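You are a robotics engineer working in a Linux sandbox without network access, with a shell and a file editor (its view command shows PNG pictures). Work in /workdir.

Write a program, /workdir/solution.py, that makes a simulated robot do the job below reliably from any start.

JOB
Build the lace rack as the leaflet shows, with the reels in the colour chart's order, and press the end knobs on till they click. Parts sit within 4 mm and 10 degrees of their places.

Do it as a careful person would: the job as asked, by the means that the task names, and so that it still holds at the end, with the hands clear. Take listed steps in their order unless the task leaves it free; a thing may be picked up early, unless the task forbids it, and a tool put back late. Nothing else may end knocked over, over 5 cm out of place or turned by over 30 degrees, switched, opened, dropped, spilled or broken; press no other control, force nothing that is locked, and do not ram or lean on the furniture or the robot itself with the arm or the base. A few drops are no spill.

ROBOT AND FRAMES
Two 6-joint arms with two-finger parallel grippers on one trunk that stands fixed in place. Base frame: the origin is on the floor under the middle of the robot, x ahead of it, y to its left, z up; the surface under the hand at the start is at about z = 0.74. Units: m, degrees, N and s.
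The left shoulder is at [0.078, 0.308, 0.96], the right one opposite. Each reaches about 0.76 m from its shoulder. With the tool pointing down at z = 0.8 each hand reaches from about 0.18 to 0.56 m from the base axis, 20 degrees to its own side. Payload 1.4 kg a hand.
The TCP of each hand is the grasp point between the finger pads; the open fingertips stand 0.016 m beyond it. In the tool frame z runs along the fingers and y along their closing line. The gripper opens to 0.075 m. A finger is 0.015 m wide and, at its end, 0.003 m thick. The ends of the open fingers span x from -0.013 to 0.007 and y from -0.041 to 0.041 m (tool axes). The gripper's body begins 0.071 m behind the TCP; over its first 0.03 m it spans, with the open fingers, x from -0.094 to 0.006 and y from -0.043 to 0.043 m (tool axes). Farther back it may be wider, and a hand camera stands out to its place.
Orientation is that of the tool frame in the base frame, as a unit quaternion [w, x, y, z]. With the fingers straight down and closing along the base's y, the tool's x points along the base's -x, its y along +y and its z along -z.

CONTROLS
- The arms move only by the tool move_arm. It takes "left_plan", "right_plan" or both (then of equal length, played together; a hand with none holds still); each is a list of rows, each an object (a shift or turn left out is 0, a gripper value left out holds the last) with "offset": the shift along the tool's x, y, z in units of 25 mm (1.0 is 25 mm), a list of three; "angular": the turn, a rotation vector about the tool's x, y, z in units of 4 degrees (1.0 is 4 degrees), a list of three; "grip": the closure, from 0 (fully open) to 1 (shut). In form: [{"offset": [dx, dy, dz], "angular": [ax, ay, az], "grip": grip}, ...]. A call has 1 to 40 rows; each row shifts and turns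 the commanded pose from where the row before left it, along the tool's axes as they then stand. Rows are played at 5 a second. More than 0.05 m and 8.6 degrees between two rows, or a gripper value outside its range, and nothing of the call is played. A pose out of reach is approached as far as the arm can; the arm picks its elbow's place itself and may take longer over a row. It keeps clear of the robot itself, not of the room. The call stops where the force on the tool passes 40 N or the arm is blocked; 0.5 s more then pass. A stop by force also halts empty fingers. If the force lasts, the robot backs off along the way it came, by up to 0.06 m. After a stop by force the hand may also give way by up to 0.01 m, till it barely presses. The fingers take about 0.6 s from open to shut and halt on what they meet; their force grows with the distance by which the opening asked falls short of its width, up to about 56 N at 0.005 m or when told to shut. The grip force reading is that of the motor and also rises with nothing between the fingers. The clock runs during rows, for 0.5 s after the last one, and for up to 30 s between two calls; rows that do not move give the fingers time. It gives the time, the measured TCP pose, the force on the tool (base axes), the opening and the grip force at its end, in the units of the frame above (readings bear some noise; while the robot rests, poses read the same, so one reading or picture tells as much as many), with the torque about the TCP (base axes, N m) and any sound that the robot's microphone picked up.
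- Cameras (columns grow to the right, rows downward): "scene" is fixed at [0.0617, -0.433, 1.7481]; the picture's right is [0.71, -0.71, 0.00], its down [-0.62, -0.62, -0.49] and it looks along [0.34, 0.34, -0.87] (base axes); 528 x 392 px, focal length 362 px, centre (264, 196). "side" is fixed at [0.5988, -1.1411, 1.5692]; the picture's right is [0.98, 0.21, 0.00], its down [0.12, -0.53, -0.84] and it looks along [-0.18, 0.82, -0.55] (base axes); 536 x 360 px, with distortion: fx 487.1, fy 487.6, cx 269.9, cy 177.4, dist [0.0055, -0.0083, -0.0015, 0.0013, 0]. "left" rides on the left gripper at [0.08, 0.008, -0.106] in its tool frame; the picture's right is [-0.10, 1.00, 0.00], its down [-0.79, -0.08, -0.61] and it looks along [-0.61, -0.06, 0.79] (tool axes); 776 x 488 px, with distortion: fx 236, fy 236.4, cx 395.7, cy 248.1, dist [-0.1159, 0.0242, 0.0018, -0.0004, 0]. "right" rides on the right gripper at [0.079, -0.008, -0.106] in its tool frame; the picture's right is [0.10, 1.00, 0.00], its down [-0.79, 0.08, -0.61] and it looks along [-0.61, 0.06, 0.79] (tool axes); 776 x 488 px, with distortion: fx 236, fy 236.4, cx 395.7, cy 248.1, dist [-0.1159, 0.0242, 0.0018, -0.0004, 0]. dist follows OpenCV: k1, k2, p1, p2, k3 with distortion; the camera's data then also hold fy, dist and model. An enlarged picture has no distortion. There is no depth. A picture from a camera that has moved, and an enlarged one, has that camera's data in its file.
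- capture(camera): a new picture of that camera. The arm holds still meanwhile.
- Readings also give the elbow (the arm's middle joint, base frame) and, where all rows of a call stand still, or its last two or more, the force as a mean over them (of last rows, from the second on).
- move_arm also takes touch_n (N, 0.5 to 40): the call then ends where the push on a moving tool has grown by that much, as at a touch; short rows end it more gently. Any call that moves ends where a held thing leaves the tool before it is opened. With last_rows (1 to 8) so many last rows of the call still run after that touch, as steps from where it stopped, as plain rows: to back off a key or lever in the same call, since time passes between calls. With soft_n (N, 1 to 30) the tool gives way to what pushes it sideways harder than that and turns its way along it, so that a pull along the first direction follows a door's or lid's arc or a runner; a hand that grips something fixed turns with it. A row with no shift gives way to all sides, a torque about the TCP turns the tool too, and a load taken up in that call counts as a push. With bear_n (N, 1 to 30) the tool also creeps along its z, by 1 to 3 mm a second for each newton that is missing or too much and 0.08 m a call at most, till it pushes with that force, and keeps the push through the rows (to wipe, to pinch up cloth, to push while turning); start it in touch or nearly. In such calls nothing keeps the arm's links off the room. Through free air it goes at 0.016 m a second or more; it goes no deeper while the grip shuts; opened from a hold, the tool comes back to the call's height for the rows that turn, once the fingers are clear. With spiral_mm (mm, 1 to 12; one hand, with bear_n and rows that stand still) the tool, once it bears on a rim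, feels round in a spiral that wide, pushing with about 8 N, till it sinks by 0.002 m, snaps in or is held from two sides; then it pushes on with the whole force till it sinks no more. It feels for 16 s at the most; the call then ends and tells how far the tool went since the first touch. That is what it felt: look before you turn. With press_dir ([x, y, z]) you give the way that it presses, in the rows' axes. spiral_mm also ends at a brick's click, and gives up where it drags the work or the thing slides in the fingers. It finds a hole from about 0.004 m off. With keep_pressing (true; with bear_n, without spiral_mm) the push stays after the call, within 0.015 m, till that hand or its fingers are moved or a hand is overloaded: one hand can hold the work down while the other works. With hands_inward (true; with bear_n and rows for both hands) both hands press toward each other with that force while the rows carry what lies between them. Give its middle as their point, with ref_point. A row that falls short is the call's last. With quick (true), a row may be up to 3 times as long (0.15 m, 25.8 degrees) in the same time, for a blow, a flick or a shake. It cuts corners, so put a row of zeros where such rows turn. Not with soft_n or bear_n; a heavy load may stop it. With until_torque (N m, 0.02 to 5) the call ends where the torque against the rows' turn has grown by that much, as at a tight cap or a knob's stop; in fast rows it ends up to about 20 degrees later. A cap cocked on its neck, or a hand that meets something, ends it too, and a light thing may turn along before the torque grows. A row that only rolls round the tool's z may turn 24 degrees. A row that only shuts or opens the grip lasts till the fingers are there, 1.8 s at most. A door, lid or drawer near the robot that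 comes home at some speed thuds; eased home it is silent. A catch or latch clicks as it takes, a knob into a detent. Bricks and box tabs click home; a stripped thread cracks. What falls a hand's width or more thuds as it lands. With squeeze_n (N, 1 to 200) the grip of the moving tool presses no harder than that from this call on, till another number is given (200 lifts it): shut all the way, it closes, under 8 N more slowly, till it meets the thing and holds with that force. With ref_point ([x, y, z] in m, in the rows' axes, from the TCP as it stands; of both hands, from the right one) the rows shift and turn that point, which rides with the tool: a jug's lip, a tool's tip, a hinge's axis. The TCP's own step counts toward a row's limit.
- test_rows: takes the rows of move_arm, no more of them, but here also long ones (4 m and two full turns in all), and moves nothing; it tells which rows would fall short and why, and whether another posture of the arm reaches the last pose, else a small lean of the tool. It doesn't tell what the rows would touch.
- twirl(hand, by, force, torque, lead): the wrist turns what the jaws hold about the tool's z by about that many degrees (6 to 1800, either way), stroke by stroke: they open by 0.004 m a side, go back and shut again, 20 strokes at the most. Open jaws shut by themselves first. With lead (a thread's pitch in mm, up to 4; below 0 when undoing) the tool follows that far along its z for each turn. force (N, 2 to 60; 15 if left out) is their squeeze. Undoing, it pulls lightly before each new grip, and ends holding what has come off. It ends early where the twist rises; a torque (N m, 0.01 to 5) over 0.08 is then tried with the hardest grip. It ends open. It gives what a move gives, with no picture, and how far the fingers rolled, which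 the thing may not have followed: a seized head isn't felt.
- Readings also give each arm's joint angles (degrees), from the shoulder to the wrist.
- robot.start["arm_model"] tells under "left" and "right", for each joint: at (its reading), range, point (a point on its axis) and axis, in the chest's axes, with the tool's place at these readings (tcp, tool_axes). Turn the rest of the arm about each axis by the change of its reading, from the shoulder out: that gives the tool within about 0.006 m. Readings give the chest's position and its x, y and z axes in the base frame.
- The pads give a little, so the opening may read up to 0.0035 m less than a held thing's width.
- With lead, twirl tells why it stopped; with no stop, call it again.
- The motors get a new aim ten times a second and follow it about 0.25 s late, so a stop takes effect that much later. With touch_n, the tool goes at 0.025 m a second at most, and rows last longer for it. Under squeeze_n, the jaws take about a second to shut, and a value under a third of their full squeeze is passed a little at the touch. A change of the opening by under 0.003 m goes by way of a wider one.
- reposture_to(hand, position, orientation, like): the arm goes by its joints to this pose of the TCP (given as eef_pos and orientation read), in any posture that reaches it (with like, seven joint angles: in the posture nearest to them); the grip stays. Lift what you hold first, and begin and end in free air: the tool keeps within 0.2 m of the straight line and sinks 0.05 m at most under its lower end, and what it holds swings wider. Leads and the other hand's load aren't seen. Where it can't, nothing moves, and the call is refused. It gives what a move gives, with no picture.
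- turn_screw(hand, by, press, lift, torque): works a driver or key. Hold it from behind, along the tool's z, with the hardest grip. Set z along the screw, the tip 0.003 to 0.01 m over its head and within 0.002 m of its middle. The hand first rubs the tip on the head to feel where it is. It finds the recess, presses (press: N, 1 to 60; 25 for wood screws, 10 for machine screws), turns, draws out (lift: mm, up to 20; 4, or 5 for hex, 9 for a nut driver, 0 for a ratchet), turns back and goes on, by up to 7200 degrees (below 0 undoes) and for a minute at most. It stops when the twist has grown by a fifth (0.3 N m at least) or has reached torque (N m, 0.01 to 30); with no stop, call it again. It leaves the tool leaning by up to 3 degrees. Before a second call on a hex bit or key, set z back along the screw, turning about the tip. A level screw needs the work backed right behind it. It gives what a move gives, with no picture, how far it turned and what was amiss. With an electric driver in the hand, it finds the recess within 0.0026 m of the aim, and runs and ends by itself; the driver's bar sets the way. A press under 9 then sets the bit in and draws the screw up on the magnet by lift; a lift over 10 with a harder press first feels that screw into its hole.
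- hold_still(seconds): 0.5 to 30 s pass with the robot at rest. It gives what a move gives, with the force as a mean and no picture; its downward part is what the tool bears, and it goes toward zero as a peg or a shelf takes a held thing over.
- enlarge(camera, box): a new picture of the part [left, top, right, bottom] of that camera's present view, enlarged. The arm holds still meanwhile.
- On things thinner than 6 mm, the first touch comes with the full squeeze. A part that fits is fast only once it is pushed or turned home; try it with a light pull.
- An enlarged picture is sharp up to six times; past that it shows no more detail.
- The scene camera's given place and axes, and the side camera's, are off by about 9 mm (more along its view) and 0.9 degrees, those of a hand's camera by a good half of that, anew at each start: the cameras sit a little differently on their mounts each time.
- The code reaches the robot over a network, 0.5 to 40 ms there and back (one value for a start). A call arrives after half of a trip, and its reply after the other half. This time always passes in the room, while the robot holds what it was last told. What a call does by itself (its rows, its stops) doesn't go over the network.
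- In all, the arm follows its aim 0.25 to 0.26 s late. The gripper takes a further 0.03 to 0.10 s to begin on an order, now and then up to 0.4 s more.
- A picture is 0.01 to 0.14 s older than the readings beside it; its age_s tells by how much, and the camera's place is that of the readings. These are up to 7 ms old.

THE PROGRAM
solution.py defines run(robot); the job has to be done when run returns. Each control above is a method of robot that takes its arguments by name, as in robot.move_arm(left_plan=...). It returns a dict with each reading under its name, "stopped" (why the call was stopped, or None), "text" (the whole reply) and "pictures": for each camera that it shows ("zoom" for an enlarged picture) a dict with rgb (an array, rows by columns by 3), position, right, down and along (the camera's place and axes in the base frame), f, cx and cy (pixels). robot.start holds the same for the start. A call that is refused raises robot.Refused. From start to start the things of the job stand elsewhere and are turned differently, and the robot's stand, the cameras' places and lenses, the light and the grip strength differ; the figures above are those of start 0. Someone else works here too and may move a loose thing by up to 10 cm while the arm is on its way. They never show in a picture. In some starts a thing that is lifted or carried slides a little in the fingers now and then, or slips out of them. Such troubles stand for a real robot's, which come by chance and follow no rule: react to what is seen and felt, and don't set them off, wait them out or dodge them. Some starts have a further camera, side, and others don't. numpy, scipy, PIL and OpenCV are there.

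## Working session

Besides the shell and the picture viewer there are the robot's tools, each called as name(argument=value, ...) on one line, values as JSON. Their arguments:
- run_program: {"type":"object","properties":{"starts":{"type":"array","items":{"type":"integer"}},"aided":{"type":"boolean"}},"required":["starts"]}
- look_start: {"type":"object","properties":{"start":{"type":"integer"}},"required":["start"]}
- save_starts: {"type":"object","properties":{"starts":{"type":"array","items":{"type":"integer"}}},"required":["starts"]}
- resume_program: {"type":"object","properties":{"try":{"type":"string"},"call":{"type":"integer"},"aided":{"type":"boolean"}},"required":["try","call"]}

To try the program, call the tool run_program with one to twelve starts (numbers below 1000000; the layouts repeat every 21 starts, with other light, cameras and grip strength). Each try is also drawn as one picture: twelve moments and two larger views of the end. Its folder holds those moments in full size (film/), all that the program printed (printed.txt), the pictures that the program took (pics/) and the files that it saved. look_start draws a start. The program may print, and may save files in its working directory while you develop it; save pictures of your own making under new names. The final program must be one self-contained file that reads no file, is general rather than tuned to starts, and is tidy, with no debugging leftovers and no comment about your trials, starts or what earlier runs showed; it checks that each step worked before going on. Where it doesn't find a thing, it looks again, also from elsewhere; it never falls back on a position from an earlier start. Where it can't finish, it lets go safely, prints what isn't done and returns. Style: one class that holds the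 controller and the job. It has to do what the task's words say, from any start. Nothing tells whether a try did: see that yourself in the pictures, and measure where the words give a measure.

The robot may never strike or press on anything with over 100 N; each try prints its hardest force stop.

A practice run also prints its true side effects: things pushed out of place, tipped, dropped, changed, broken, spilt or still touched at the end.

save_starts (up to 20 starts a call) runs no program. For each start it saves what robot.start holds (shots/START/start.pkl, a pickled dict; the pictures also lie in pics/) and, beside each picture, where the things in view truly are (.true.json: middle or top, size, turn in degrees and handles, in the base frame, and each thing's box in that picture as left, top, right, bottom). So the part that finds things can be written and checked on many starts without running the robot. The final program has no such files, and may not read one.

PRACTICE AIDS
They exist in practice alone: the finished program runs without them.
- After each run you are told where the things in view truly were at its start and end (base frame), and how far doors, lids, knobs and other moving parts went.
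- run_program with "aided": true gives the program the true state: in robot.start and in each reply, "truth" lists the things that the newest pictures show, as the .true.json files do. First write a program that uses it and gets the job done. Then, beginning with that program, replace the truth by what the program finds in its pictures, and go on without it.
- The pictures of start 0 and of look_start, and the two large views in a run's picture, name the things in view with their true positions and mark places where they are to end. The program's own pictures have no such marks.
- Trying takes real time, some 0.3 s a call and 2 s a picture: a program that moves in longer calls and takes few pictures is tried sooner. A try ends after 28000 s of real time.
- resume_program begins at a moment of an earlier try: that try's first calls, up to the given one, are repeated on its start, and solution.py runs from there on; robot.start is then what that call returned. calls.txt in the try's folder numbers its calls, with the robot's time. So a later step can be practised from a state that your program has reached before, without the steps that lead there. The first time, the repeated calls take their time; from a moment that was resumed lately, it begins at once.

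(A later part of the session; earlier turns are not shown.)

```bash
cd /workdir; sed -n 290,560p dev/src/50_job.py; cat dev/dbg.py; cat solution.py
```

```text
    def hang_rod(self, level, depth, sag=0):
        """Notes that a rod lies this deep in its hole, where it has some play."""
        hole = pose(HOLES[level])
        self.put(RODS[level], 'upright', hole @ spin(Y, sag) @ pose((depth - BOARD_HALF - ROD_HALF) * X),
                 spread((2.5, 0.3, 0.4), (0.1, 1.5, 1.5)), self.where('upright') @ hole)

    def take_head(self, rod, tilt):
        """Grips the head of a rod in the upright from behind, with the fingers clear of the board."""
        corner = 6 * np.cos(tilt * DEG) + 16 * np.sin(tilt * DEG)
        hold = downward(np.array([-51.5 - corner, 0, 4]) * MM, 180, -tilt)
        self.grip('left', 40 * MM)
        grasp = self.best_turn('left', rod, [self.where(rod)], hold, 40 * MM, ['upright'])[0] @ hold
        near = self.where(rod) @ pose((-12 * MM, 0, 12 * MM)) @ grasp
        if norm(gap(self.where('left'), near)[:3]) > 0.1 or abs(self.where('left', rod)[1, 3]) > 20 * MM:
            self.travel('left', self.where(rod) @ pose((-35 * MM, 0, 35 * MM)) @ grasp)
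        self.line('left', near)
        self.rock_upright()
        if rod not in self.look('left', ['upright', rod]):
            self.note('UNSEEN HEAD', rod)
            self.loosen(rod, 15 * MM * np.eye(6)[0])
            if rod not in self.look('left', ['base', 'upright', rod]):
                raise Trouble('the head of the %s does not show' % rod)
        self.line('left', self.where(rod) @ grasp, 8 * MM)
        self.settle('left', self.where(rod) @ grasp)
        self.note('head', gap(self.where(rod) @ grasp, self.where('left')))
        if abs(self.grip('left', 0) - 19 * MM) > 4 * MM:
            self.note('BAD WIDTH', self.arms['left'].width)
            raise Trouble('the fingers missed the head of the %s' % rod)

    def steady(self, rod):
        """Has the left hand hold a rod by its head, so that it is not pushed out."""
        if self.steadied != rod:
            if self.steadied:
                self.withdraw('left')
            self.take_head(rod, 55)
            self.steadied = rod

    def start_rod(self, level):
        """Takes a rod by its shaft and starts it in its hole."""
        def at(depth):
            return pose(HOLES[level] + (depth * MM - BOARD_HALF - ROD_HALF) * X) @ turn

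        rod, turn = RODS[level], np.eye(4)
        self.pick('left', rod)
        turn = self.turn_for('left', 'upright', [at(-40), at(38)])[0]
        self.watch('right', apply(self.where('upright'), HOLES[level] - 0.04 * X), 50, 30, 0.36)
        self.bring('left', 'upright', at(-60))
        for attempt in range(6):
            self.check_hold('left')
            self.look('left', ['upright', 'base'])
            self.note('tip', self.miss(rod, 'upright', at(0), ROD_HALF * X) / MM)
            self.look('right', ['upright', 'base'])
            self.look('right', [rod])
            self.note('tip', self.miss(rod, 'upright', at(0), ROD_HALF * X) / MM)
            self.lead_to('left', 'upright', at(-12))
            self.look('left', ['upright', 'base'])
            # The hand's own camera cannot tell how high the tip is, so after a slide the other one looks again.
            if not self.check_hold('left') or attempt % 2:
                self.note('tip', self.miss(rod, 'upright', at(0), ROD_HALF * X) / MM)
                self.line_up('left', 'upright', at(-4), ROD_HALF * X, Y + Z, 1.2 * MM)
                self.lead_to('left', 'upright', at(20), 4 * MM, 0)
                self.note('by joints', self.miss(rod, 'upright', at(0), ROD_HALF * X) / MM)
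                self.loosen(rod, spread(1, 1), self.where('left'))
                self.allow_shift('upright')
                self.look('left', ['upright', 'base', rod])
                self.note('seen', self.miss(rod, 'upright', at(0), ROD_HALF * X) / MM, gap(pose((SLOT, 0, PLATE)), self.where('upright', 'base')))
                if self.miss(rod, 'upright', at(0), ROD_HALF * X)[0] > 9 * MM:
                    break
                self.note('MISSED HOLE')
                self.allow_shift(rod)
                self.put('upright', 'base', pose((SLOT, 0, PLATE)), spread(0.4, (0.3, 1, 0.3)))
            self.lead_to('left', 'upright', at(-60))
        else:
            raise Trouble('the %s does not go into its hole' % rod)
        self.lead_to('left', 'upright', at(38), 6 * MM, 0)
        depth = self.miss(rod, 'upright', at(0))[0]
        self.let_go('left', 'upright', spread(1, 1), 34 * MM)
        self.hang_rod(level, depth, -3)

    def push_home(self, level, ways):
        """Pushes a rod, held by its head, through these depths in mm and home, lets go and looks."""
        def at(depth):
            return pose(HOLES[level] + (depth * MM - BOARD_HALF - ROD_HALF) * X)

        rod = RODS[level]
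        hold = self.where('left', rod)
        try:
            for depth, push in [(depth, 0) for depth in ways] + [(115, 1), (114, 2.5), (114, 0)]:
                reply = self.line('left', self.where('upright') @ at(depth) @ hold, 8 * MM, push * self.where('upright')[:3, 0])
                self.note('pushed', depth, gap(at(depth) @ hold, self.where('left', 'upright')), reply['left_force'])
        finally:
            self.hang_rod(level, min((self.where('left', 'upright') @ inv(hold))[0, 3] - at(0)[0, 3], 114 * MM))
        self.withdraw('left')
        self.rock_upright()
        if rod not in self.look('left', ['upright', rod]) or self.miss(rod, 'upright', at(114))[0] < -2.5 * MM:
            raise Trouble('the %s is not home' % rod)
        self.note('home', gap(at(114), self.where(rod, 'upright')))
        self.true(rod)

    def fit_rod(self, level):
        """Starts a rod in its hole, takes it again by its head and pushes it home."""
        rod = RODS[level]
        if self.parent[rod] != 'upright' or rod not in self.known:
            self.start_rod(level)
        self.take_head(rod, 35)
        self.push_home(level, [(self.where(rod, 'upright')[0, 3] + BOARD_HALF + ROD_HALF) / MM + 2, 110])

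    def thread_reel(self, level, count):
        """Threads a reel on a rod, as far as the fingers allow; they push the reel before it home."""
        def at(depth):
            return pose((ROD_HALF + REEL_HALF - depth * MM) * X) @ turn

        rod, name, turn, depth = RODS[level], CHART[level][count], np.eye(4), 85 - 18 * count - 8
        self.pick('right', name)
        turn, ease = self.turn_for('right', rod, [at(-25), at(depth)], ['upright', rod, *CHART[level]])
        self.note('ease', ease)
        self.bring('right', rod, at(-25))
        self.steady(rod)
        for _ in range(4):
            self.check_hold('right')
            self.rock_upright()
            self.loosen(rod, spread((1, 0, 0), (0, 1, 0.7)), self.where('upright') @ pose(HOLES[level]))
            self.look('right', ['upright', rod])
            self.note('bore', self.miss(name, rod, at(0)) / MM)
            self.lead_to('right', rod, at(-12))
            for hand in SIDE:
                self.look(hand, [rod, name])
                self.note('bore', hand, self.miss(name, rod, at(0)) / MM)
            self.line_up('right', rod, at(-4), (0, 0, 0), Y + Z, 1.2 * MM)
            self.lead_to('right', rod, at(22), 5 * MM, 0)
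            self.note('by joints', self.miss(name, rod, at(0)) / MM)
            if self.miss(name, rod, at(0))[0] < -15 * MM:
                break
            self.note('MISSED ROD')
            self.lead_to('right', rod, at(-25))
        else:
            raise Trouble('the %s reel does not go on its rod' % name)
        self.lead_to('right', rod, at(depth), 8 * MM, 0)
        self.note('by joints', self.miss(name, rod, at(depth)) / MM)
        self.let_go('right', rod, spread(2, 3), 7.5 * MM)
        self.withdraw('right', 35 * MM)
        for i, reel in enumerate(CHART[level][:count + 1]):
            along = 85 - 18 * i - 8 * (i == count)
            self.put(reel, rod, pose((ROD_HALF + REEL_HALF - along * MM, 0, -1.2 * MM)), spread((3, 0.7, 0.7), 3))
        self.rock_upright()
        self.confirm(name, ['upright', *CHART[level][count::-1], rod])
        self.note('  on rod', np.array([self.where(reel, 'upright')[0, 3] for reel in CHART[level][:count + 1]]) / MM, self.where(rod, 'upright')[0, 3] / MM)

    def press_knob(self, level):
        """Starts a knob on a rod and presses it on till it snaps, against the other hand on the rod's head."""
        def at(depth, up=0):
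            return pose((ROD_HALF + KNOB_HALF - depth * MM, 0, up * MM)) @ spin(Z, 180) @ turn

        def squeeze(force, rows):
            self.send(**{hand: self.rows_along(hand, [joints[hand]] * rows, force * SIDE[hand] * along) for hand in SIDE})

        rod, name, last, turn = RODS[level], KNOBS[level], CHART[level][-1], np.eye(4)
        if self.steadied:
            self.withdraw('left')
        self.park('left')
        if name not in self.known:
            self.search(name)
        if self.best_hold('right', name, PRESSING_HOLDS)[0] < 0.6:
            self.move_knob(name, apply(self.where('base'), np.array([0.135, -0.08, 0]))[:2])
        self.pick('right', name, PRESSING_HOLDS)
        turn, ease = self.turn_for('right', rod, [at(-45, 26), at(-30), at(13)], [rod, last])
        self.note('ease', ease)
        self.bring('right', rod, at(-45, 26))
        self.steady(rod)
        self.arms['right'].way_out = self.tool_for('right', rod, at(-35))
        for _ in range(3):
            self.lead_to('right', rod, at(-20, 26))
            self.check_hold('right')
            self.rock_upright()
            self.loosen(rod, spread((1, 0, 0), (0, 1, 0.7)), self.where('upright') @ pose(HOLES[level]))
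            self.look('left', ['upright', rod, name, last])
            self.look('right', ['upright', 'base', last, rod])
            self.look('right', [last, rod, name], apply(self.where(rod), hoops([65], 38)))
            self.note('knob', self.miss(name, rod, at(0)) / MM, gap(at(-20, 26), self.where(name, rod)))
            self.lead_to('right', rod, at(-10))
            self.look('right', ['upright', name, last])
            self.note('knob', self.miss(name, rod, at(0)) / MM)
            self.line_up('right', rod, at(-4), KNOB_HALF * X, Y + Z, 1 * MM)
            self.heard = ''
            self.lead_to('right', rod, at(13), 4 * MM, 0)
            self.note('by joints', self.miss(name, rod, at(0)) / MM)
            joints = {'left': self.arms['left'].joints, 'right': self.joints_for('right', self.tool_for('right', rod, at(13)))}
            along = self.where(rod)[:3, 0]
            for force in (3, 6, 9, 13, 17):
                if 'snap' not in self.heard and 'click' not in self.heard:
                    squeeze(force, 4)
                    self.note('press', force, self.miss(name, rod, at(0)) / MM, self.where('left', rod)[:3, 3] / MM)
            squeeze(0, 8)
            if 'snap' in self.heard or 'click' in self.heard:
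                break
            self.note('NO SNAP')
            self.lead_to('right', rod, at(-20), 5 * MM, 0)
        else:
            raise Trouble('the %s does not snap on' % name)
        self.let_go('right', rod, spread(2, 2))
        self.put(name, rod, at(10), spread((2, 0.5, 0.5), 1))
        self.withdraw('right', 40 * MM)

    def finish_rod(self, level):
        """Pushes a rod home again, since its knob has pressed it back, and looks at the knob."""
        self.steady(RODS[level])
        self.push_home(level, [])
        self.watch('right', apply(self.where(RODS[level]), ROD_HALF * X), 30, 15, 0.2)
        self.confirm(KNOBS[level], ['upright', KNOBS[level], CHART[level][-1]])
        self.note('knob at', self.where(KNOBS[level], 'upright')[:3, 3] / MM, self.where(KNOBS[level], RODS[level])[:3, 3] / MM)

    def straighten(self):
        """Rocks the upright back with a fingertip on its top, so that its foot slides to the slot's front wall.

        With its foot there it stands straight under the weight of the reels.
        """
        def on_top(lean):
            return self.where('base') @ pose((SLOT, 0, PLATE + 10 * MM)) @ spin(Y, lean) @ pose(-10 * MM * Z) @ touch

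        self.park('right')
        self.grip('left', 0)
        touches = [downward((4 * MM, 75 * MM, 168 * MM), yaw, tilt) @ pose((-3 * MM, 0, -16 * MM))
                   for yaw in (0, 30, 60, 90) for tilt in (10, 25, 40)]
        touch = max(touches, key=lambda each: self.ease('left', self.where('upright') @ each, self.skin('left'),
                                                        self.obstacles(['upright', *CHART[2]])))
        for attempt in range(4):
            self.watch('left', apply(self.where('upright'), 60 * MM * Z), -30, 20, 0.36)
            self.rock_upright()
            if len(self.look('left', ['base', 'upright'])) < 2:
                raise Trouble('the rack does not show')
            lean = gap(pose((SLOT, 0, PLATE)), self.where('upright', 'base'))[4] / DEG
            self.note('lean', lean)
            self.true('upright')
            if lean < 1.2 or attempt == 3:
                return
            self.travel('left', pose(30 * MM * Z) @ on_top(lean))
            self.look('left', ['upright'])
            back = -self.where('base')[:3, 0]
            for to, push in ((lean, 0 * Z), (lean, -7 * Z), (-3, (3 + attempt) * back - 7 * Z), (-0.8, -7 * Z), (-0.8, 0 * Z)):
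                reply = self.line('left', on_top(to), 3 * MM, push)
                self.note('  rocked', to, (self.where('left', 'base') - inv(self.where('base')) @ on_top(to))[:3, 3] / MM, reply['left_force'])
            self.line('left', pose(40 * MM * Z) @ self.where('left'))
            self.put('upright', 'base', pose((SLOT, 0, PLATE)), spread(0.5, (0.2, 1, 0.3)))

    def build(self):
        """Does the leaflet's steps in their order, and tries each again where it fails."""
        steps = [('finding the parts', self.survey), ('the upright', self.seat_upright)]
        steps += [('the ' + rod, self.fit_rod, level) for level, rod in enumerate(RODS)]
        steps += [('the %s reel' % reel, self.thread_reel, *divmod(i, 4)) for i, reel in enumerate(REELS)]
        for level, knob in enumerate(KNOBS):
            steps += [('the ' + knob, self.press_knob, level), ('checking the ' + knob, self.finish_rod, level)]
        steps += [('setting the upright straight', self.straighten)]
        failures = 0
        while steps and failures < 6:
            title, step, *arguments = steps[0]
            self.note('STEP', title)
            try:
                step(*arguments)
                steps, failures = steps[1:], 0
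            except Trouble as trouble:
                print('%s: %s' % (title, trouble))
                self.note('TROUBLE', trouble)
                failures += 1
                self.clear_hands()
        self.clear_hands()
        print('Not done: ' + ', '.join(step[0] for step in steps) if steps else 'The lace rack is built.')


def run(robot):
    LaceRack(robot).build()
"""dev wrapper: logs every picture with the filter's state, prints to trace.txt"""
import pickle, copy, time, os, traceback
from job import *
np.set_printoptions(suppress=True, precision=1, linewidth=170)
def mmdeg(v): return np.r_[v[:3]/MM, v[3:]/DEG]
class Spy:
    def __init__(s, r): s.r=r; s.start=r.start; s.Refused=r.Refused; s.last=r.start; s.truth=r.start.get('truth'); s.t=0; s.n=0
    def __getattr__(s, k):
        f=getattr(s.r,k)
        def g(**a):
            out=f(**a); s.n+=1; s.last=out; s.t=out.get('t',s.t)
            if out.get('truth'): s.truth=out['truth']
            if k not in('capture','enlarge'):
                ex=[l for l in out['text'].split('\n') if not l.startswith(('left_','right_','chest','t:','truth')) and 'joints allow' not in l]
                if ex: s.owner.say('  >>',ex)
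            return out
        return g
class Dbg(LaceRack):
    def __init__(s, robot):
        spy=Spy(robot); spy.owner=s; s.log=open('trace.txt','a'); s.npic=0; os.makedirs('v',exist_ok=True); super().__init__(spy)
    def say(s,*a): print('%5.0f %3d'%(s.robot.t,s.robot.n),*a,file=s.log,flush=True)
    def snap(s): return copy.deepcopy({k:v for k,v in s.__dict__.items() if k not in('robot','log')})
    def picture(s,hand,*a,**k):
        v=super().picture(hand,*a,**k); s.npic+=1; v.n=s.npic; d=s.snap()
        for arm in d['arms'].values(): arm.lens.rgb=np.zeros((488,776,0),np.uint8); arm.lens.blurred={}
        pickle.dump((d,v,s.robot.truth),open('v/%03d.pkl'%s.npic,'wb')); return v
    def match(s,view,name):
        T=s.where(name,(view.hand,'camera')); f=super().match(view,name)
        if f: s.say('   pic',getattr(view,'n',0),view.hand,'z%.1f'%(view.fx/236),name,'n',f.count,'sup %.2f sur %.1f'%(f.support,f.surprise),mmdeg(gap(T,f.pose)))
        else: s.say('   pic',getattr(view,'n',0),view.hand,name,'not in view')
        return f
    def true(s,name):
        key={'base':'base','upright':'upright'}.get(name,'rod' if name in RODS else 'reel' if name in REELS else 'knob')
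        T=s.where(name); c=apply(T,np.array({'base':[0,0,.017],'upright':[0,0,.084]}.get(name,[0,0,0.])))
        ts=sorted([t for t in s.robot.truth or [] if key in t['name']],key=lambda t:norm(t['centre']-c))
        if ts: s.say('   truth',name,(np.array(ts[0]['centre'])/MM),'yaw',ts[0]['yaw'],'tilt',ts[0].get('tilt'),'| belief-truth',(c-ts[0]['centre'])/MM,'yaw %.1f'%heading(T))
        return ts[0] if ts else None
def restore(run,n,cls=LaceRack):
    import glob
    d,v,tr=pickle.load(open(glob.glob('/workdir/runs/%s/v/%03d.pkl'%(run,n))[0],'rb')); s=cls.__new__(cls); s.shifted=set(); s.edge=0.23; s.__dict__.update(d); return s,v,tr
def overlay(v,fits):
    im=v.rgb.copy()
    for f in fits:
        if f:
            for p,g in zip(f.pixels,f.supports): cv2.circle(im,(int(p[0]*8),int(p[1]*8)),9,(0,255,0) if g>0.3 else (255,0,0),-1,cv2.LINE_AA,3)
    return im
def show(ims,cols=2,scale=1,name='m'):
    import mont; mont.mont(ims,'/workdir/pics/%s.png'%name,cols,scale)
import json, glob
def truth_of(start):
    th={}
    for f in glob.glob(f'/workdir/shots/{start%21}/**/*.true.json',recursive=True):
        d=json.load(open(f)); d=d if isinstance(d,list) else d.get('things',d)
        for t in d: th[(t['name'],tuple(np.round(t['centre'],2)))]=t
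    g=lambda n:[t for (k,_),t in th.items() if n in k]; out={}
    for n in('base','upright'): t=g(n)[0]; out[n]=pose([*t['centre'][:2],TABLE])@spin(Z,t['yaw'])
    for n,t in zip(RODS,sorted(g('rod'),key=lambda t:t['centre'][0])): out[n]=pose(t['centre'])@spin(Z,(t['yaw']+90)%180-180)
    C=np.array([t['centre'] for t in g('reel')]); D=C[:,None]-C; m=(np.abs(norm(D,axis=2)-0.055)<0.004)&(D[...,1]>0); a=unit(D[m].mean(0)); u=np.cross(a,Z)
    A_,U=C@a,C@u; grid=[['black','yellow','teal','green'],['blue','brown','purple','pink'],['grey','red','white','orange']]
    i=np.round((U-U.min())/0.09); j=np.round((A_.max()-A_)/0.055); o=(C-i[:,None]*0.09*u+j[:,None]*0.055*a).mean(0)
    for i in range(3):
        for j in range(4): out[grid[i][j]]=pose(o+i*0.09*u-j*0.055*a)@spin(Z,np.arctan2(a[1],a[0])/DEG)
    return out
class Off(Dbg):
    def say(s,*a):
        if s.verbose: print(*a)
    verbose=True
    def goto(s,run,n):
        d,v,_=restore(run,n)
        for h in SIDE: s.take_joints(h,d.arms[h].joints); s.arms[h].width=d.arms[h].width
        return v
def _note(s,*w): s.say(*[mmdeg(x) if isinstance(x,np.ndarray) and x.shape==(6,) else ('%.4f'%x if isinstance(x,float) else x) for x in w])
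Dbg.note=_note
def _save(s,tag):
    d=s.snap(); pickle.dump((d,s.robot.n),open('ck_%s.pkl'%tag,'wb')); s.say('CHECKPOINT',tag,'call',s.robot.n); print('ck',tag,s.robot.n)
Dbg.save=_save
def load(robot,run,tag,cls=None):
    cls=cls or Dbg; s=cls.__new__(cls); d,n=pickle.load(open('/workdir/runs/%s/ck_%s.pkl'%(run,tag),'rb')); s.__dict__.update(d)
    s.robot=Spy(robot); s.robot.owner=s; s.robot.n=n; s.log=open('trace.txt','a'); os.makedirs('v',exist_ok=True); return s
def cheat_survey(s,start):
    T=truth_of(start)
    for h in SIDE: s.park(h)
    for n in T: s.put(n,None,T[n],spread((1,1,0.3),(0.1,0.1,0.5)) if n in('base','upright') else spread(1,(0.1,0.5,1.5)))
    for h,k in SIDE.items():
        zs=[]; ws=[]
        for p,yaw,t in(([0.30,0.06*k,1.0],-10*k,10),([0.33,0.18*k,1.0],45*k,20),([0.29,0.40*k,1.01],5*k,10)):
            s.travel(h,downward(p,yaw,t)); v=s.picture(h)
            for n in('base','upright'): s.measure(v,n,0.6)
            zs.append(s.picture(h,apply(s.where(h),finger_shape(OPEN).edges[:,:3]),border=25))
        zs[-1].rgb=np.max([z.rgb for z in zs],0); s.measure(zs[-1],h)
        s.park(h)
import sys; sys.path.insert(0,'/workdir/dev')
from dbg import *
def run(robot):
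    s=Dbg(robot)
    try: s.build()
    except Exception: s.say('CRASH',traceback.format_exc()); print(traceback.format_exc()[-600:])
```

```bash
cd /workdir/dev; cp -r src src_022; cat sv2.py; echo ------; cat a1.py; echo ------; cat a3.py; echo -----; cat mock.py; ls ../runs | tail -15; du -sh ../runs; df -h /workdir | tail -1
```

```text
from dbg import *
import sys
ims=[]
for spec in sys.argv[1:]:
    run,n,names=spec.split(':'); s,v,_=restore(run,int(n),Off); ims.append(overlay(v,[s.match(v,k) for k in names.split(',') if k]))
show(ims,2 if len(ims)>1 else 1,0.8 if len(ims)>4 else 1)
------
from dbg import *
import re,sys
def truth_rod(s,tr,name):
    U=[t for t in tr if 'upright' in t['name']]
    if not U: return None
    U=U[0]; c=s.where(name)[:3,3]
    Rs=sorted([t for t in tr if 'rod' in t['name']],key=lambda t:norm(t['centre']-c))
    R=Rs[0]
    F=pose(U['centre'])@spin(Z,U['yaw']); loc=apply(inv(F),np.array(R['centre']))+[0,0,0.084]
    return loc, R['tilt'], (R['yaw']-U['yaw']+45)%90-45, U['tilt'], R['foot_top_z']
for run in sorted(glob.glob('/workdir/runs/022_*')):
    L=open(run+'/trace.txt').read().splitlines(); run=run.split('/')[-1]
    for i,l in enumerate(L):
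        if re.search(r'\d seen \[',l):
            miss='MISSED' in L[i+1]
            pics=[(int(m.group(1)),m.group(2)) for x in L[max(0,i-20):i] for m in [re.search(r'pic (\d+) left z\S+ (\w+ rod)',x)] if m]
            n,name=pics[-1]; lev=RODS.index(name); out=[]
            for k in (n-1,n):
                s,v,tr=restore(run,k); t=truth_rod(s,tr,name); B=s.where(name,'upright')
                out.append('true c %s tilt %d yaw %+.0f | bel c %s pitch %+.1f yaw %+.1f'%((t[0]-HOLES[lev])[1:]/MM,t[1],t[2],(B[:3,3]-HOLES[lev])[1:]/MM,np.arcsin(B[2,0])/DEG,heading(B)))
            print(run[9:],name[:3],n,'MISS' if miss else 'hit ',' || '.join(out))
------
from dbg import *
import re,sys
for run in sorted(glob.glob('/workdir/runs/022_*')):
    L=open(run+'/trace.txt').read().splitlines(); run=run.split('/')[-1]; done=set()
    for i,l in enumerate(L):
        m=re.search(r'SHIFTED (.*) (left|right)$',l)
        if not m: continue
        name,hand=m.groups()
        a,b=[re.search(r'pic (\d+) (\w+) z(\S+) .* sup (\S+) sur (\S+) \[(.*)\]',x) for x in L[i-2:i]]
        if name in done: continue
        done.add(name)
        n=int(b.group(1)); s,v,tr=restore(run,n); d=np.array(b.group(6).split(),float)
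        R=s.where(name,hand)[:3,:3]; W=s.where(name)[:3,:3]
        print(run[9:],name.ljust(11),n,'own' if b.group(2)==hand else 'OTH','z'+b.group(3),'sup',a.group(4),b.group(4),'sur',a.group(5),'tool',R@d[:3],R@d[3:],'world z %.1f'%(W@d[:3])[2], 'g in tool',-s.where(hand)[2,:3])
-----
from dbg import *
import sys
from scipy.spatial.transform import Rotation as Ro
class M(LaceRack):
    def send(s,**plans):
        for h,rows in plans.items():
            a=s.arms[h]; s.t+=0.2*len(rows)+0.5
            if 'grip' in rows[0]: a.width=OPEN*(1-rows[0]['grip']) or s.expect
        s.heard+='snap'; return {'left_force':0,'right_force':0}
    def play(s,h,path,push=None):
        a=s.arms[h]; s.send(**{h:s.rows_along(h,path,0 if push is None else push)}); pts=s.skin(h); fn=[f.name for f in traceback.extract_stack()[-4:-1]]
        if 'travel' in fn:
            S=np.vstack([s.obstacles([a.held]),s.hand_solids(OTHER[h])]); r=[room(h,s.tool_at(h,j),pts,S)/MM for j in path]
            if min(r)<min(r[0],r[-1],12)-3 or min(r)<2: s.out.append('%s:%s room %.0f %s at %d/%d'%(s.step,fn[-2],min(r),s.hit(h,path[int(np.argmin(r))]),np.argmin(r),len(r)))
        r=min(distance(limbs(h,s.tool_at(h,j)),s.obstacles([a.held])).min()-BALL for j in path[::2])/MM
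        if r<8: s.out.append('%s:%s limb %.0f'%(s.step,fn[-2],r))
        L=min(leeway(j) for j in path)
        if L<1: s.out.append('%s:%s lee %.0f'%(s.step,fn[-2],L))
        a.joints=path[-1]; return {'left_force':0,'right_force':0}
    def hit(s,h,j):
        P=apply(s.tool_at(h,j),s.skin(h)); d={n:distance(P,moved(SHAPES[n].solids,s.where(n))).min() for n in s.known if n!=s.arms[h].held}; d['hand']=distance(P,s.hand_solids(OTHER[h])).min(); d['table']=P[:,2].min()-TABLE; return min(d,key=d.get)
    def best_hold(s,h,n,o,frame=None):
        r=super().best_hold(h,n,o,frame)
        if r[0]<0.6 and n not in KNOBS:
            T=s.where(n)@r[1]; j=s.joints_for(h,T); s.out.append('%s %s %s room %.0f %s'%(n,(j/DEG).round(),(s.joints_for(h,pose(.05*Z)@T)/DEG).round(),room(h,T,finger_shape(r[2]+.02).skin,s.obstacles([n]))/MM,T[:3,2]*10))
        return r
    def take(s,h,n,g,w): s.expect=w; super().take(h,n,g,w)
    def take_head(s,*a): s.expect=.019; super().take_head(*a)
    def picture(s,*a): return None
    def measure(s,*a): return True
    def check_ends(s,*a): pass
    def true(s,n): pass
    def check_colour(s,*a): pass
    def straighten(s): s.put('upright','base',pose((SLOT,0,PLATE))@spin(Y,2.9),spread(1,1)); s.expect=0; super().straighten()
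    def note(s,*w):
        if w[0]=='STEP': s.step=w[1][4:]
        if w[0] in('PICK','ease','knob to') and w[-1]<0.7: s.out.append('%s:%s %.2f'%(s.step,w[0],w[-1]))
        if w[0]=='TROUBLE': s.out.append('TROUBLE %s %s'%(w[1],[f.name for f in traceback.extract_tb(w[1].__traceback__)]))
        if w[0]=='knob to': s.out.append('k%d,%d'%tuple(w[1]))
    def survey(s):
        for h in SIDE: s.park(h)
        s.edge={0:.23,5:.25,12:.285,4:.235,6:.235,15:.235}.get(s.st,.2); T=truth_of(s.st); c=np.mean([T[k][:3,3] for k in REELS],0); T['reel tray']=pose((*c[:2],TABLE))@spin(Z,heading(T['red'])); T['rod tray']=T[RODS[1]]@pose((-.004,0,-.024))
        for n in T: s.put(n,None,T[n],spread(1,1))
        for k,p in zip(KNOBS,KN.get(s.st,[None]*3)):
            while p is None or (s.st not in KN and distance(np.array([[p[0]*MM,p[1]*MM,.743]]),s.solids())[0]<.04): p=s.rng.uniform((230,-150),(640,580))
            s.put(k,None,pose((p[0]*MM,p[1]*MM,TABLE))@rests(k)[0],spread(1,1))
KN={1:[[250,489],[494,320],[562,351]],10:[[276,143],[347,160],[309,-152]],19:[[599,386],[624,63],[385,153]],4:[[532,270],[308,400],[369,479]],7:[[547,83],[378,307],[343,482]],9:[[458,236],[345,101],[417,459]],12:[[414,376],[355,126],[488,300]]}
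for st in eval(sys.argv[1]):
    s=M(SimpleNamespace(start=pickle.load(open('/workdir/shots/%d/start.pkl'%st,'rb')))); s.st=st; s.t=0; s.out=[]; s.rng=np.random.default_rng(st); t0=time.time(); s.build()
    print(st,'t %.0f cpu %.0f'%(s.t,time.time()-t0),'; '.join(dict.fromkeys(s.out)),flush=True)
021_start109
021_start112
021_start117
022_start126
022_start127
022_start128
022_start130
022_start131
022_start132
022_start133
022_start134
022_start135
022_start136
022_start137
022_start138
7.8G	../runs
/dev/vda        252G   11G   72G  13% /
```

```bash
cd /workdir/runs; grep -v ">>" 022_start126/trace.txt | awk '/STEP the third knob/{p=1} p' | head -90 | cut -c1-200
```

```text
  840 617 STEP the third knob
  866 629    pic 206 left z1.0 third knob n 42 sup 0.66 sur 0.9 [ 5.6  0.9 -0.3  0.  -0.1 -2.8]
  866 629    pic 208 left z1.0 third knob n 42 sup 0.62 sur 1.2 [ 2.4 -3.4  0.7 -0.1 -0.1 -0.7]
  866 629    pic 206 left z1.0 third knob n 42 sup 0.74 sur 0.4 [ 1.2 -1.5 -0.2 -0.   0.   1.7]
  866 629    pic 208 left third knob not in view
  866 629    pic 205 left third knob not in view
  866 629    pic 207 left z1.0 third knob n 56 sup 0.79 sur 0.6 [ 1.9 -0.9 -0.8 -0.1 -0.1 -1.6]
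  866 629    pic 206 left z1.0 third knob n 62 sup 0.40 sur 1.1 [-3.6  0.9 -0.   0.   0.  -5.1]
  866 629    pic 208 left z1.0 third knob n 63 sup 0.42 sur 0.2 [-3.   6.1 -0.1  0.   0.  -0.7]
  866 629    pic 206 left z1.0 third knob n 64 sup 0.48 sur 1.5 [-2.7 -6.   7.4  0.  -0.1 -0.3]
  866 629    pic 208 left z1.0 third knob n 64 sup 0.65 sur 0.4 [ 0.5 -0.1 -1.4  0.   0.1  0. ]
  866 629    pic 206 left z1.0 third knob n 66 sup 0.72 sur 0.6 [ 0.9 -3.2 -0.7  0.   0.1 -0.1]
  866 629    pic 208 left third knob not in view
  866 629    pic 205 left third knob not in view
  866 629    pic 207 left z1.0 third knob n 61 sup 0.78 sur 0.7 [ 1.1 -2.   2.1  0.2  0.  -0.1]
  866 629    pic 208 left z1.0 third knob n 65 sup 0.53 sur 0.5 [-0.5 -2.6  2.7 -0.   0.  -0.1]
  866 629    pic 206 left z1.0 third knob n 64 sup 0.43 sur 1.6 [-2.3 -4.2 -3.7  0.2  0.1 -0.3]
  866 629    pic 208 left z1.0 third knob n 42 sup 0.50 sur 0.6 [ 4.6  0.2 -0.4  0.  -0.1  0.1]
  866 629    pic 206 left z1.0 third knob n 42 sup 0.38 sur 1.1 [ 0.7  3.6 -1.5  0.1 -0.1 -1.2]
  866 629    pic 208 left z1.0 third knob n 42 sup 0.54 sur 0.4 [-1.5  1.   0.1  0.   0.   1.7]
  866 629    pic 206 left z1.0 third knob n 42 sup 0.41 sur 1.5 [ 5.9 -0.1 -0.4 -0.  -0.2 -0.6]
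  866 629    pic 206 left z1.0 third knob n 69 sup 0.40 sur 0.4 [-0.  -0.8  3.1  0.   0.  -0. ]
  866 629    pic 208 left z1.0 third knob n 65 sup 0.39 sur 1.3 [ -0.1 -50.1  21.9   0.   -0.   -0.1]
  866 629    pic 206 left z1.0 third knob n 42 sup 0.62 sur 1.5 [-4.5  1.5  0.7  0.   0.1  6.7]
  866 629    pic 208 left z1.0 third knob n 42 sup 0.67 sur 1.7 [-3.9 -5.   1.7 -0.2  0.2  1.3]
  866 629    pic 208 left z1.0 third knob n 68 sup 0.45 sur 0.6 [ 0.2  4.6 -0.8 -0.1  0.   0. ]
  866 629    pic 206 left z1.0 third knob n 70 sup 0.32 sur 1.1 [  0.3  25.1 -34.6  -0.    0.    0.1]
  866 629    pic 206 left z1.0 third knob n 70 sup 0.39 sur 2.6 [  2.1  10.2 -16.4  -0.1   0.2   0.2]
  866 629    pic 208 left z1.0 third knob n 70 sup 0.45 sur 0.8 [  0.  -11.3 -30.7   0.    0.   -0. ]
  866 629   candidate third knob 2.0920 [548.  581.  -31.1]
  866 629    pic 206 left z1.0 third knob n 42 sup 0.74 sur 0.4 [ 1.2 -1.5 -0.2 -0.   0.   1.7]
  866 629    pic 208 left third knob not in view
  866 629    pic 205 left third knob not in view
  866 629    pic 207 left z1.0 third knob n 56 sup 0.79 sur 0.6 [ 1.9 -0.9 -0.8 -0.1 -0.1 -1.6]
  866 629   candidate third knob 2.0533 [550.1 584.2  81.6]
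  866 629   candidate third knob 1.8721 [690.1 127.9  83.4]
  866 629   candidate third knob 1.8227 [758.5 110.7 163.5]
  866 629   candidate third knob 1.6822 [ 763.2  106.2 -148.4]
  866 629   candidate third knob 1.5162 [ 763.1  112.3 -142.7]
  866 629   candidate third knob 1.4933 [ 763.4  112.8 -122. ]
  866 629   candidate third knob 1.4241 [695.4 124.5 121. ]
  866 629   candidate third knob 1.3776 [714.6 272.2 -17.8]
  866 629   candidate third knob 1.3318 [715.8 270.5  26.2]
  866 629   candidate third knob 1.3289 [691.2 124.    5.7]
  866 629   candidate third knob 1.2687 [698.2 123.1  11.4]
  866 629 PICK third knob left 0.6848
  875 632    pic 209 left z4.5 third knob n 69 sup 0.41 sur 3.0 [-7.3  2.5 -1.4  0.1  0.1  1.2]
  875 632    pic 209 left z4.5 third knob n 69 sup 0.39 sur 1.6 [-8.9  2.4 -0.4  0.  -0.1  2.5]
  875 632 TROUBLE the third knob is not where it was
  881 634 STEP the third knob
  895 642    pic 211 left z1.0 third knob n 70 sup 0.76 sur 0.3 [ 0.2 -1.7 -0.5  0.   0.  -0. ]
  895 642    pic 210 left z1.0 third knob n 69 sup 0.77 sur 1.3 [ 1.5  2.  -1.5 -0.   0.1  0.2]
  895 642    pic 210 left z1.0 third knob n 63 sup 0.60 sur 0.7 [-2.8 -0.2 -1.  -0.   0.1  0.7]
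  895 642    pic 211 left z1.0 third knob n 59 sup 0.46 sur 1.8 [ 4.4 -2.6 -0.4 -0.2 -0.2 -0.1]
  895 642    pic 211 left z1.0 third knob n 42 sup 0.57 sur 0.4 [ 2.3  0.3 -0.3 -0.  -0.  -0.5]
  895 642    pic 210 left z1.0 third knob n 56 sup 0.74 sur 2.5 [ -1.6  -1.9  -1.4  -0.2   0.1 -11.6]
  895 642    pic 210 left z1.0 third knob n 69 sup 0.76 sur 0.4 [ 0.6  1.2  1.4 -0.   0.   0. ]
  895 642    pic 211 left z1.0 third knob n 70 sup 0.76 sur 1.0 [-0.1 -2.8  1.4  0.1 -0.1 -0.1]
  895 642    pic 212 left z1.0 third knob n 42 sup 0.81 sur 1.3 [-0.4  0.1 -0.6  0.  -0.1  6.1]
  895 642    pic 210 left z1.0 third knob n 56 sup 0.77 sur 1.1 [ 1.  -1.4 -0.8 -0.1 -0.  -3. ]
  895 642    pic 212 left z1.0 third knob n 67 sup 0.78 sur 0.4 [ 0.5 -1.8  0.   0.   0.  -0.1]
  895 642    pic 210 left z1.0 third knob n 69 sup 0.77 sur 1.2 [ 1.3 -0.2 -2.5  0.   0.2  0. ]
  895 642    pic 211 left z1.0 third knob n 42 sup 0.41 sur 1.1 [ 5.2  4.1 -0.6  0.  -0.1 -3. ]
  895 642    pic 212 left third knob not in view
  895 642    pic 210 left third knob not in view
  895 642    pic 211 left z1.0 third knob n 61 sup 0.32 sur 0.8 [ 1.3 -1.5 -4.5 -0.1  0.1 -0.1]
  895 642    pic 212 left third knob not in view
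  895 642    pic 210 left third knob not in view
  895 642    pic 212 left z1.0 third knob n 62 sup 0.42 sur 0.8 [-1.2 -3.  -3.6  0.   0.1 -0.1]
  895 642    pic 210 left third knob not in view
  895 642    pic 211 left z1.0 third knob n 66 sup 0.19 sur 0.8 [  0.4 -25.6  14.3  -0.   -0.    0.1]
  895 642    pic 212 left z1.0 third knob n 56 sup 0.51 sur 0.7 [ 0.9  0.2 -0.4 -0.  -0.  -3.5]
  895 642    pic 210 left z1.0 third knob n 13 sup 0.04 sur 0.8 [-1.1 -4.  -0.2 -0.1  0.  -0.4]
  895 642    pic 211 left z1.0 third knob n 59 sup 0.22 sur 0.9 [ 1.2 -6.3 -0.8 -0.1  0.  -1. ]
  895 642    pic 210 left third knob not in view
  895 642    pic 212 left z1.0 third knob n 56 sup 0.59 sur 2.1 [-23.5 -40.9  -0.4  -0.    0.  -17. ]
  895 642    pic 211 left z1.0 third knob n 29 sup 0.25 sur 0.9 [ 0.5 -3.2 -5.7 -0.1  0.  -0.1]
  895 642    pic 210 left third knob not in view
  895 642    pic 212 left z1.0 third knob n 61 sup 0.41 sur 0.5 [  1.1  -7.4 -11.5  -0.   -0.1  -0.1]
  895 642   candidate third knob 2.2513 [ 547.6  584.5 -106.1]
  895 642    pic 212 left z1.0 third knob n 42 sup 0.81 sur 1.3 [-0.4  0.1 -0.6  0.  -0.1  6.1]
  895 642    pic 210 left z1.0 third knob n 56 sup 0.77 sur 1.1 [ 1.  -1.3 -0.8 -0.1 -0.  -2.9]
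  895 642   candidate third knob 2.2472 [547.  583.7 -36.4]
  895 642   candidate third knob 2.2252 [ 547.   584.5 -108.7]
  895 642   candidate third knob 2.1973 [547.  583.7 -21. ]
  895 642   candidate third knob 1.9957 [ 547.5  583.6 -102.2]
  895 642   candidate third knob 1.7511 [544.8 583.  -17.5]
  895 642   candidate third knob 1.3963 [721.9 255.3 155. ]
  895 642   candidate third knob 1.2825 [718.6 254.9 -57.9]
  895 642   candidate third knob 1.1363 [325.8 710.6  32.4]
```

```bash
cd /workdir/dev; python3 sv2.py "022_start126:209:" "022_start126:209:third knob" "022_start126:206:" "022_start126:212:" && echo ok
```

```text
   pic 209 left z4.5 third knob n 69 sup 0.41 sur 3.0 [-7.3  2.5 -1.4  0.1  0.1  1.2]
ok
```

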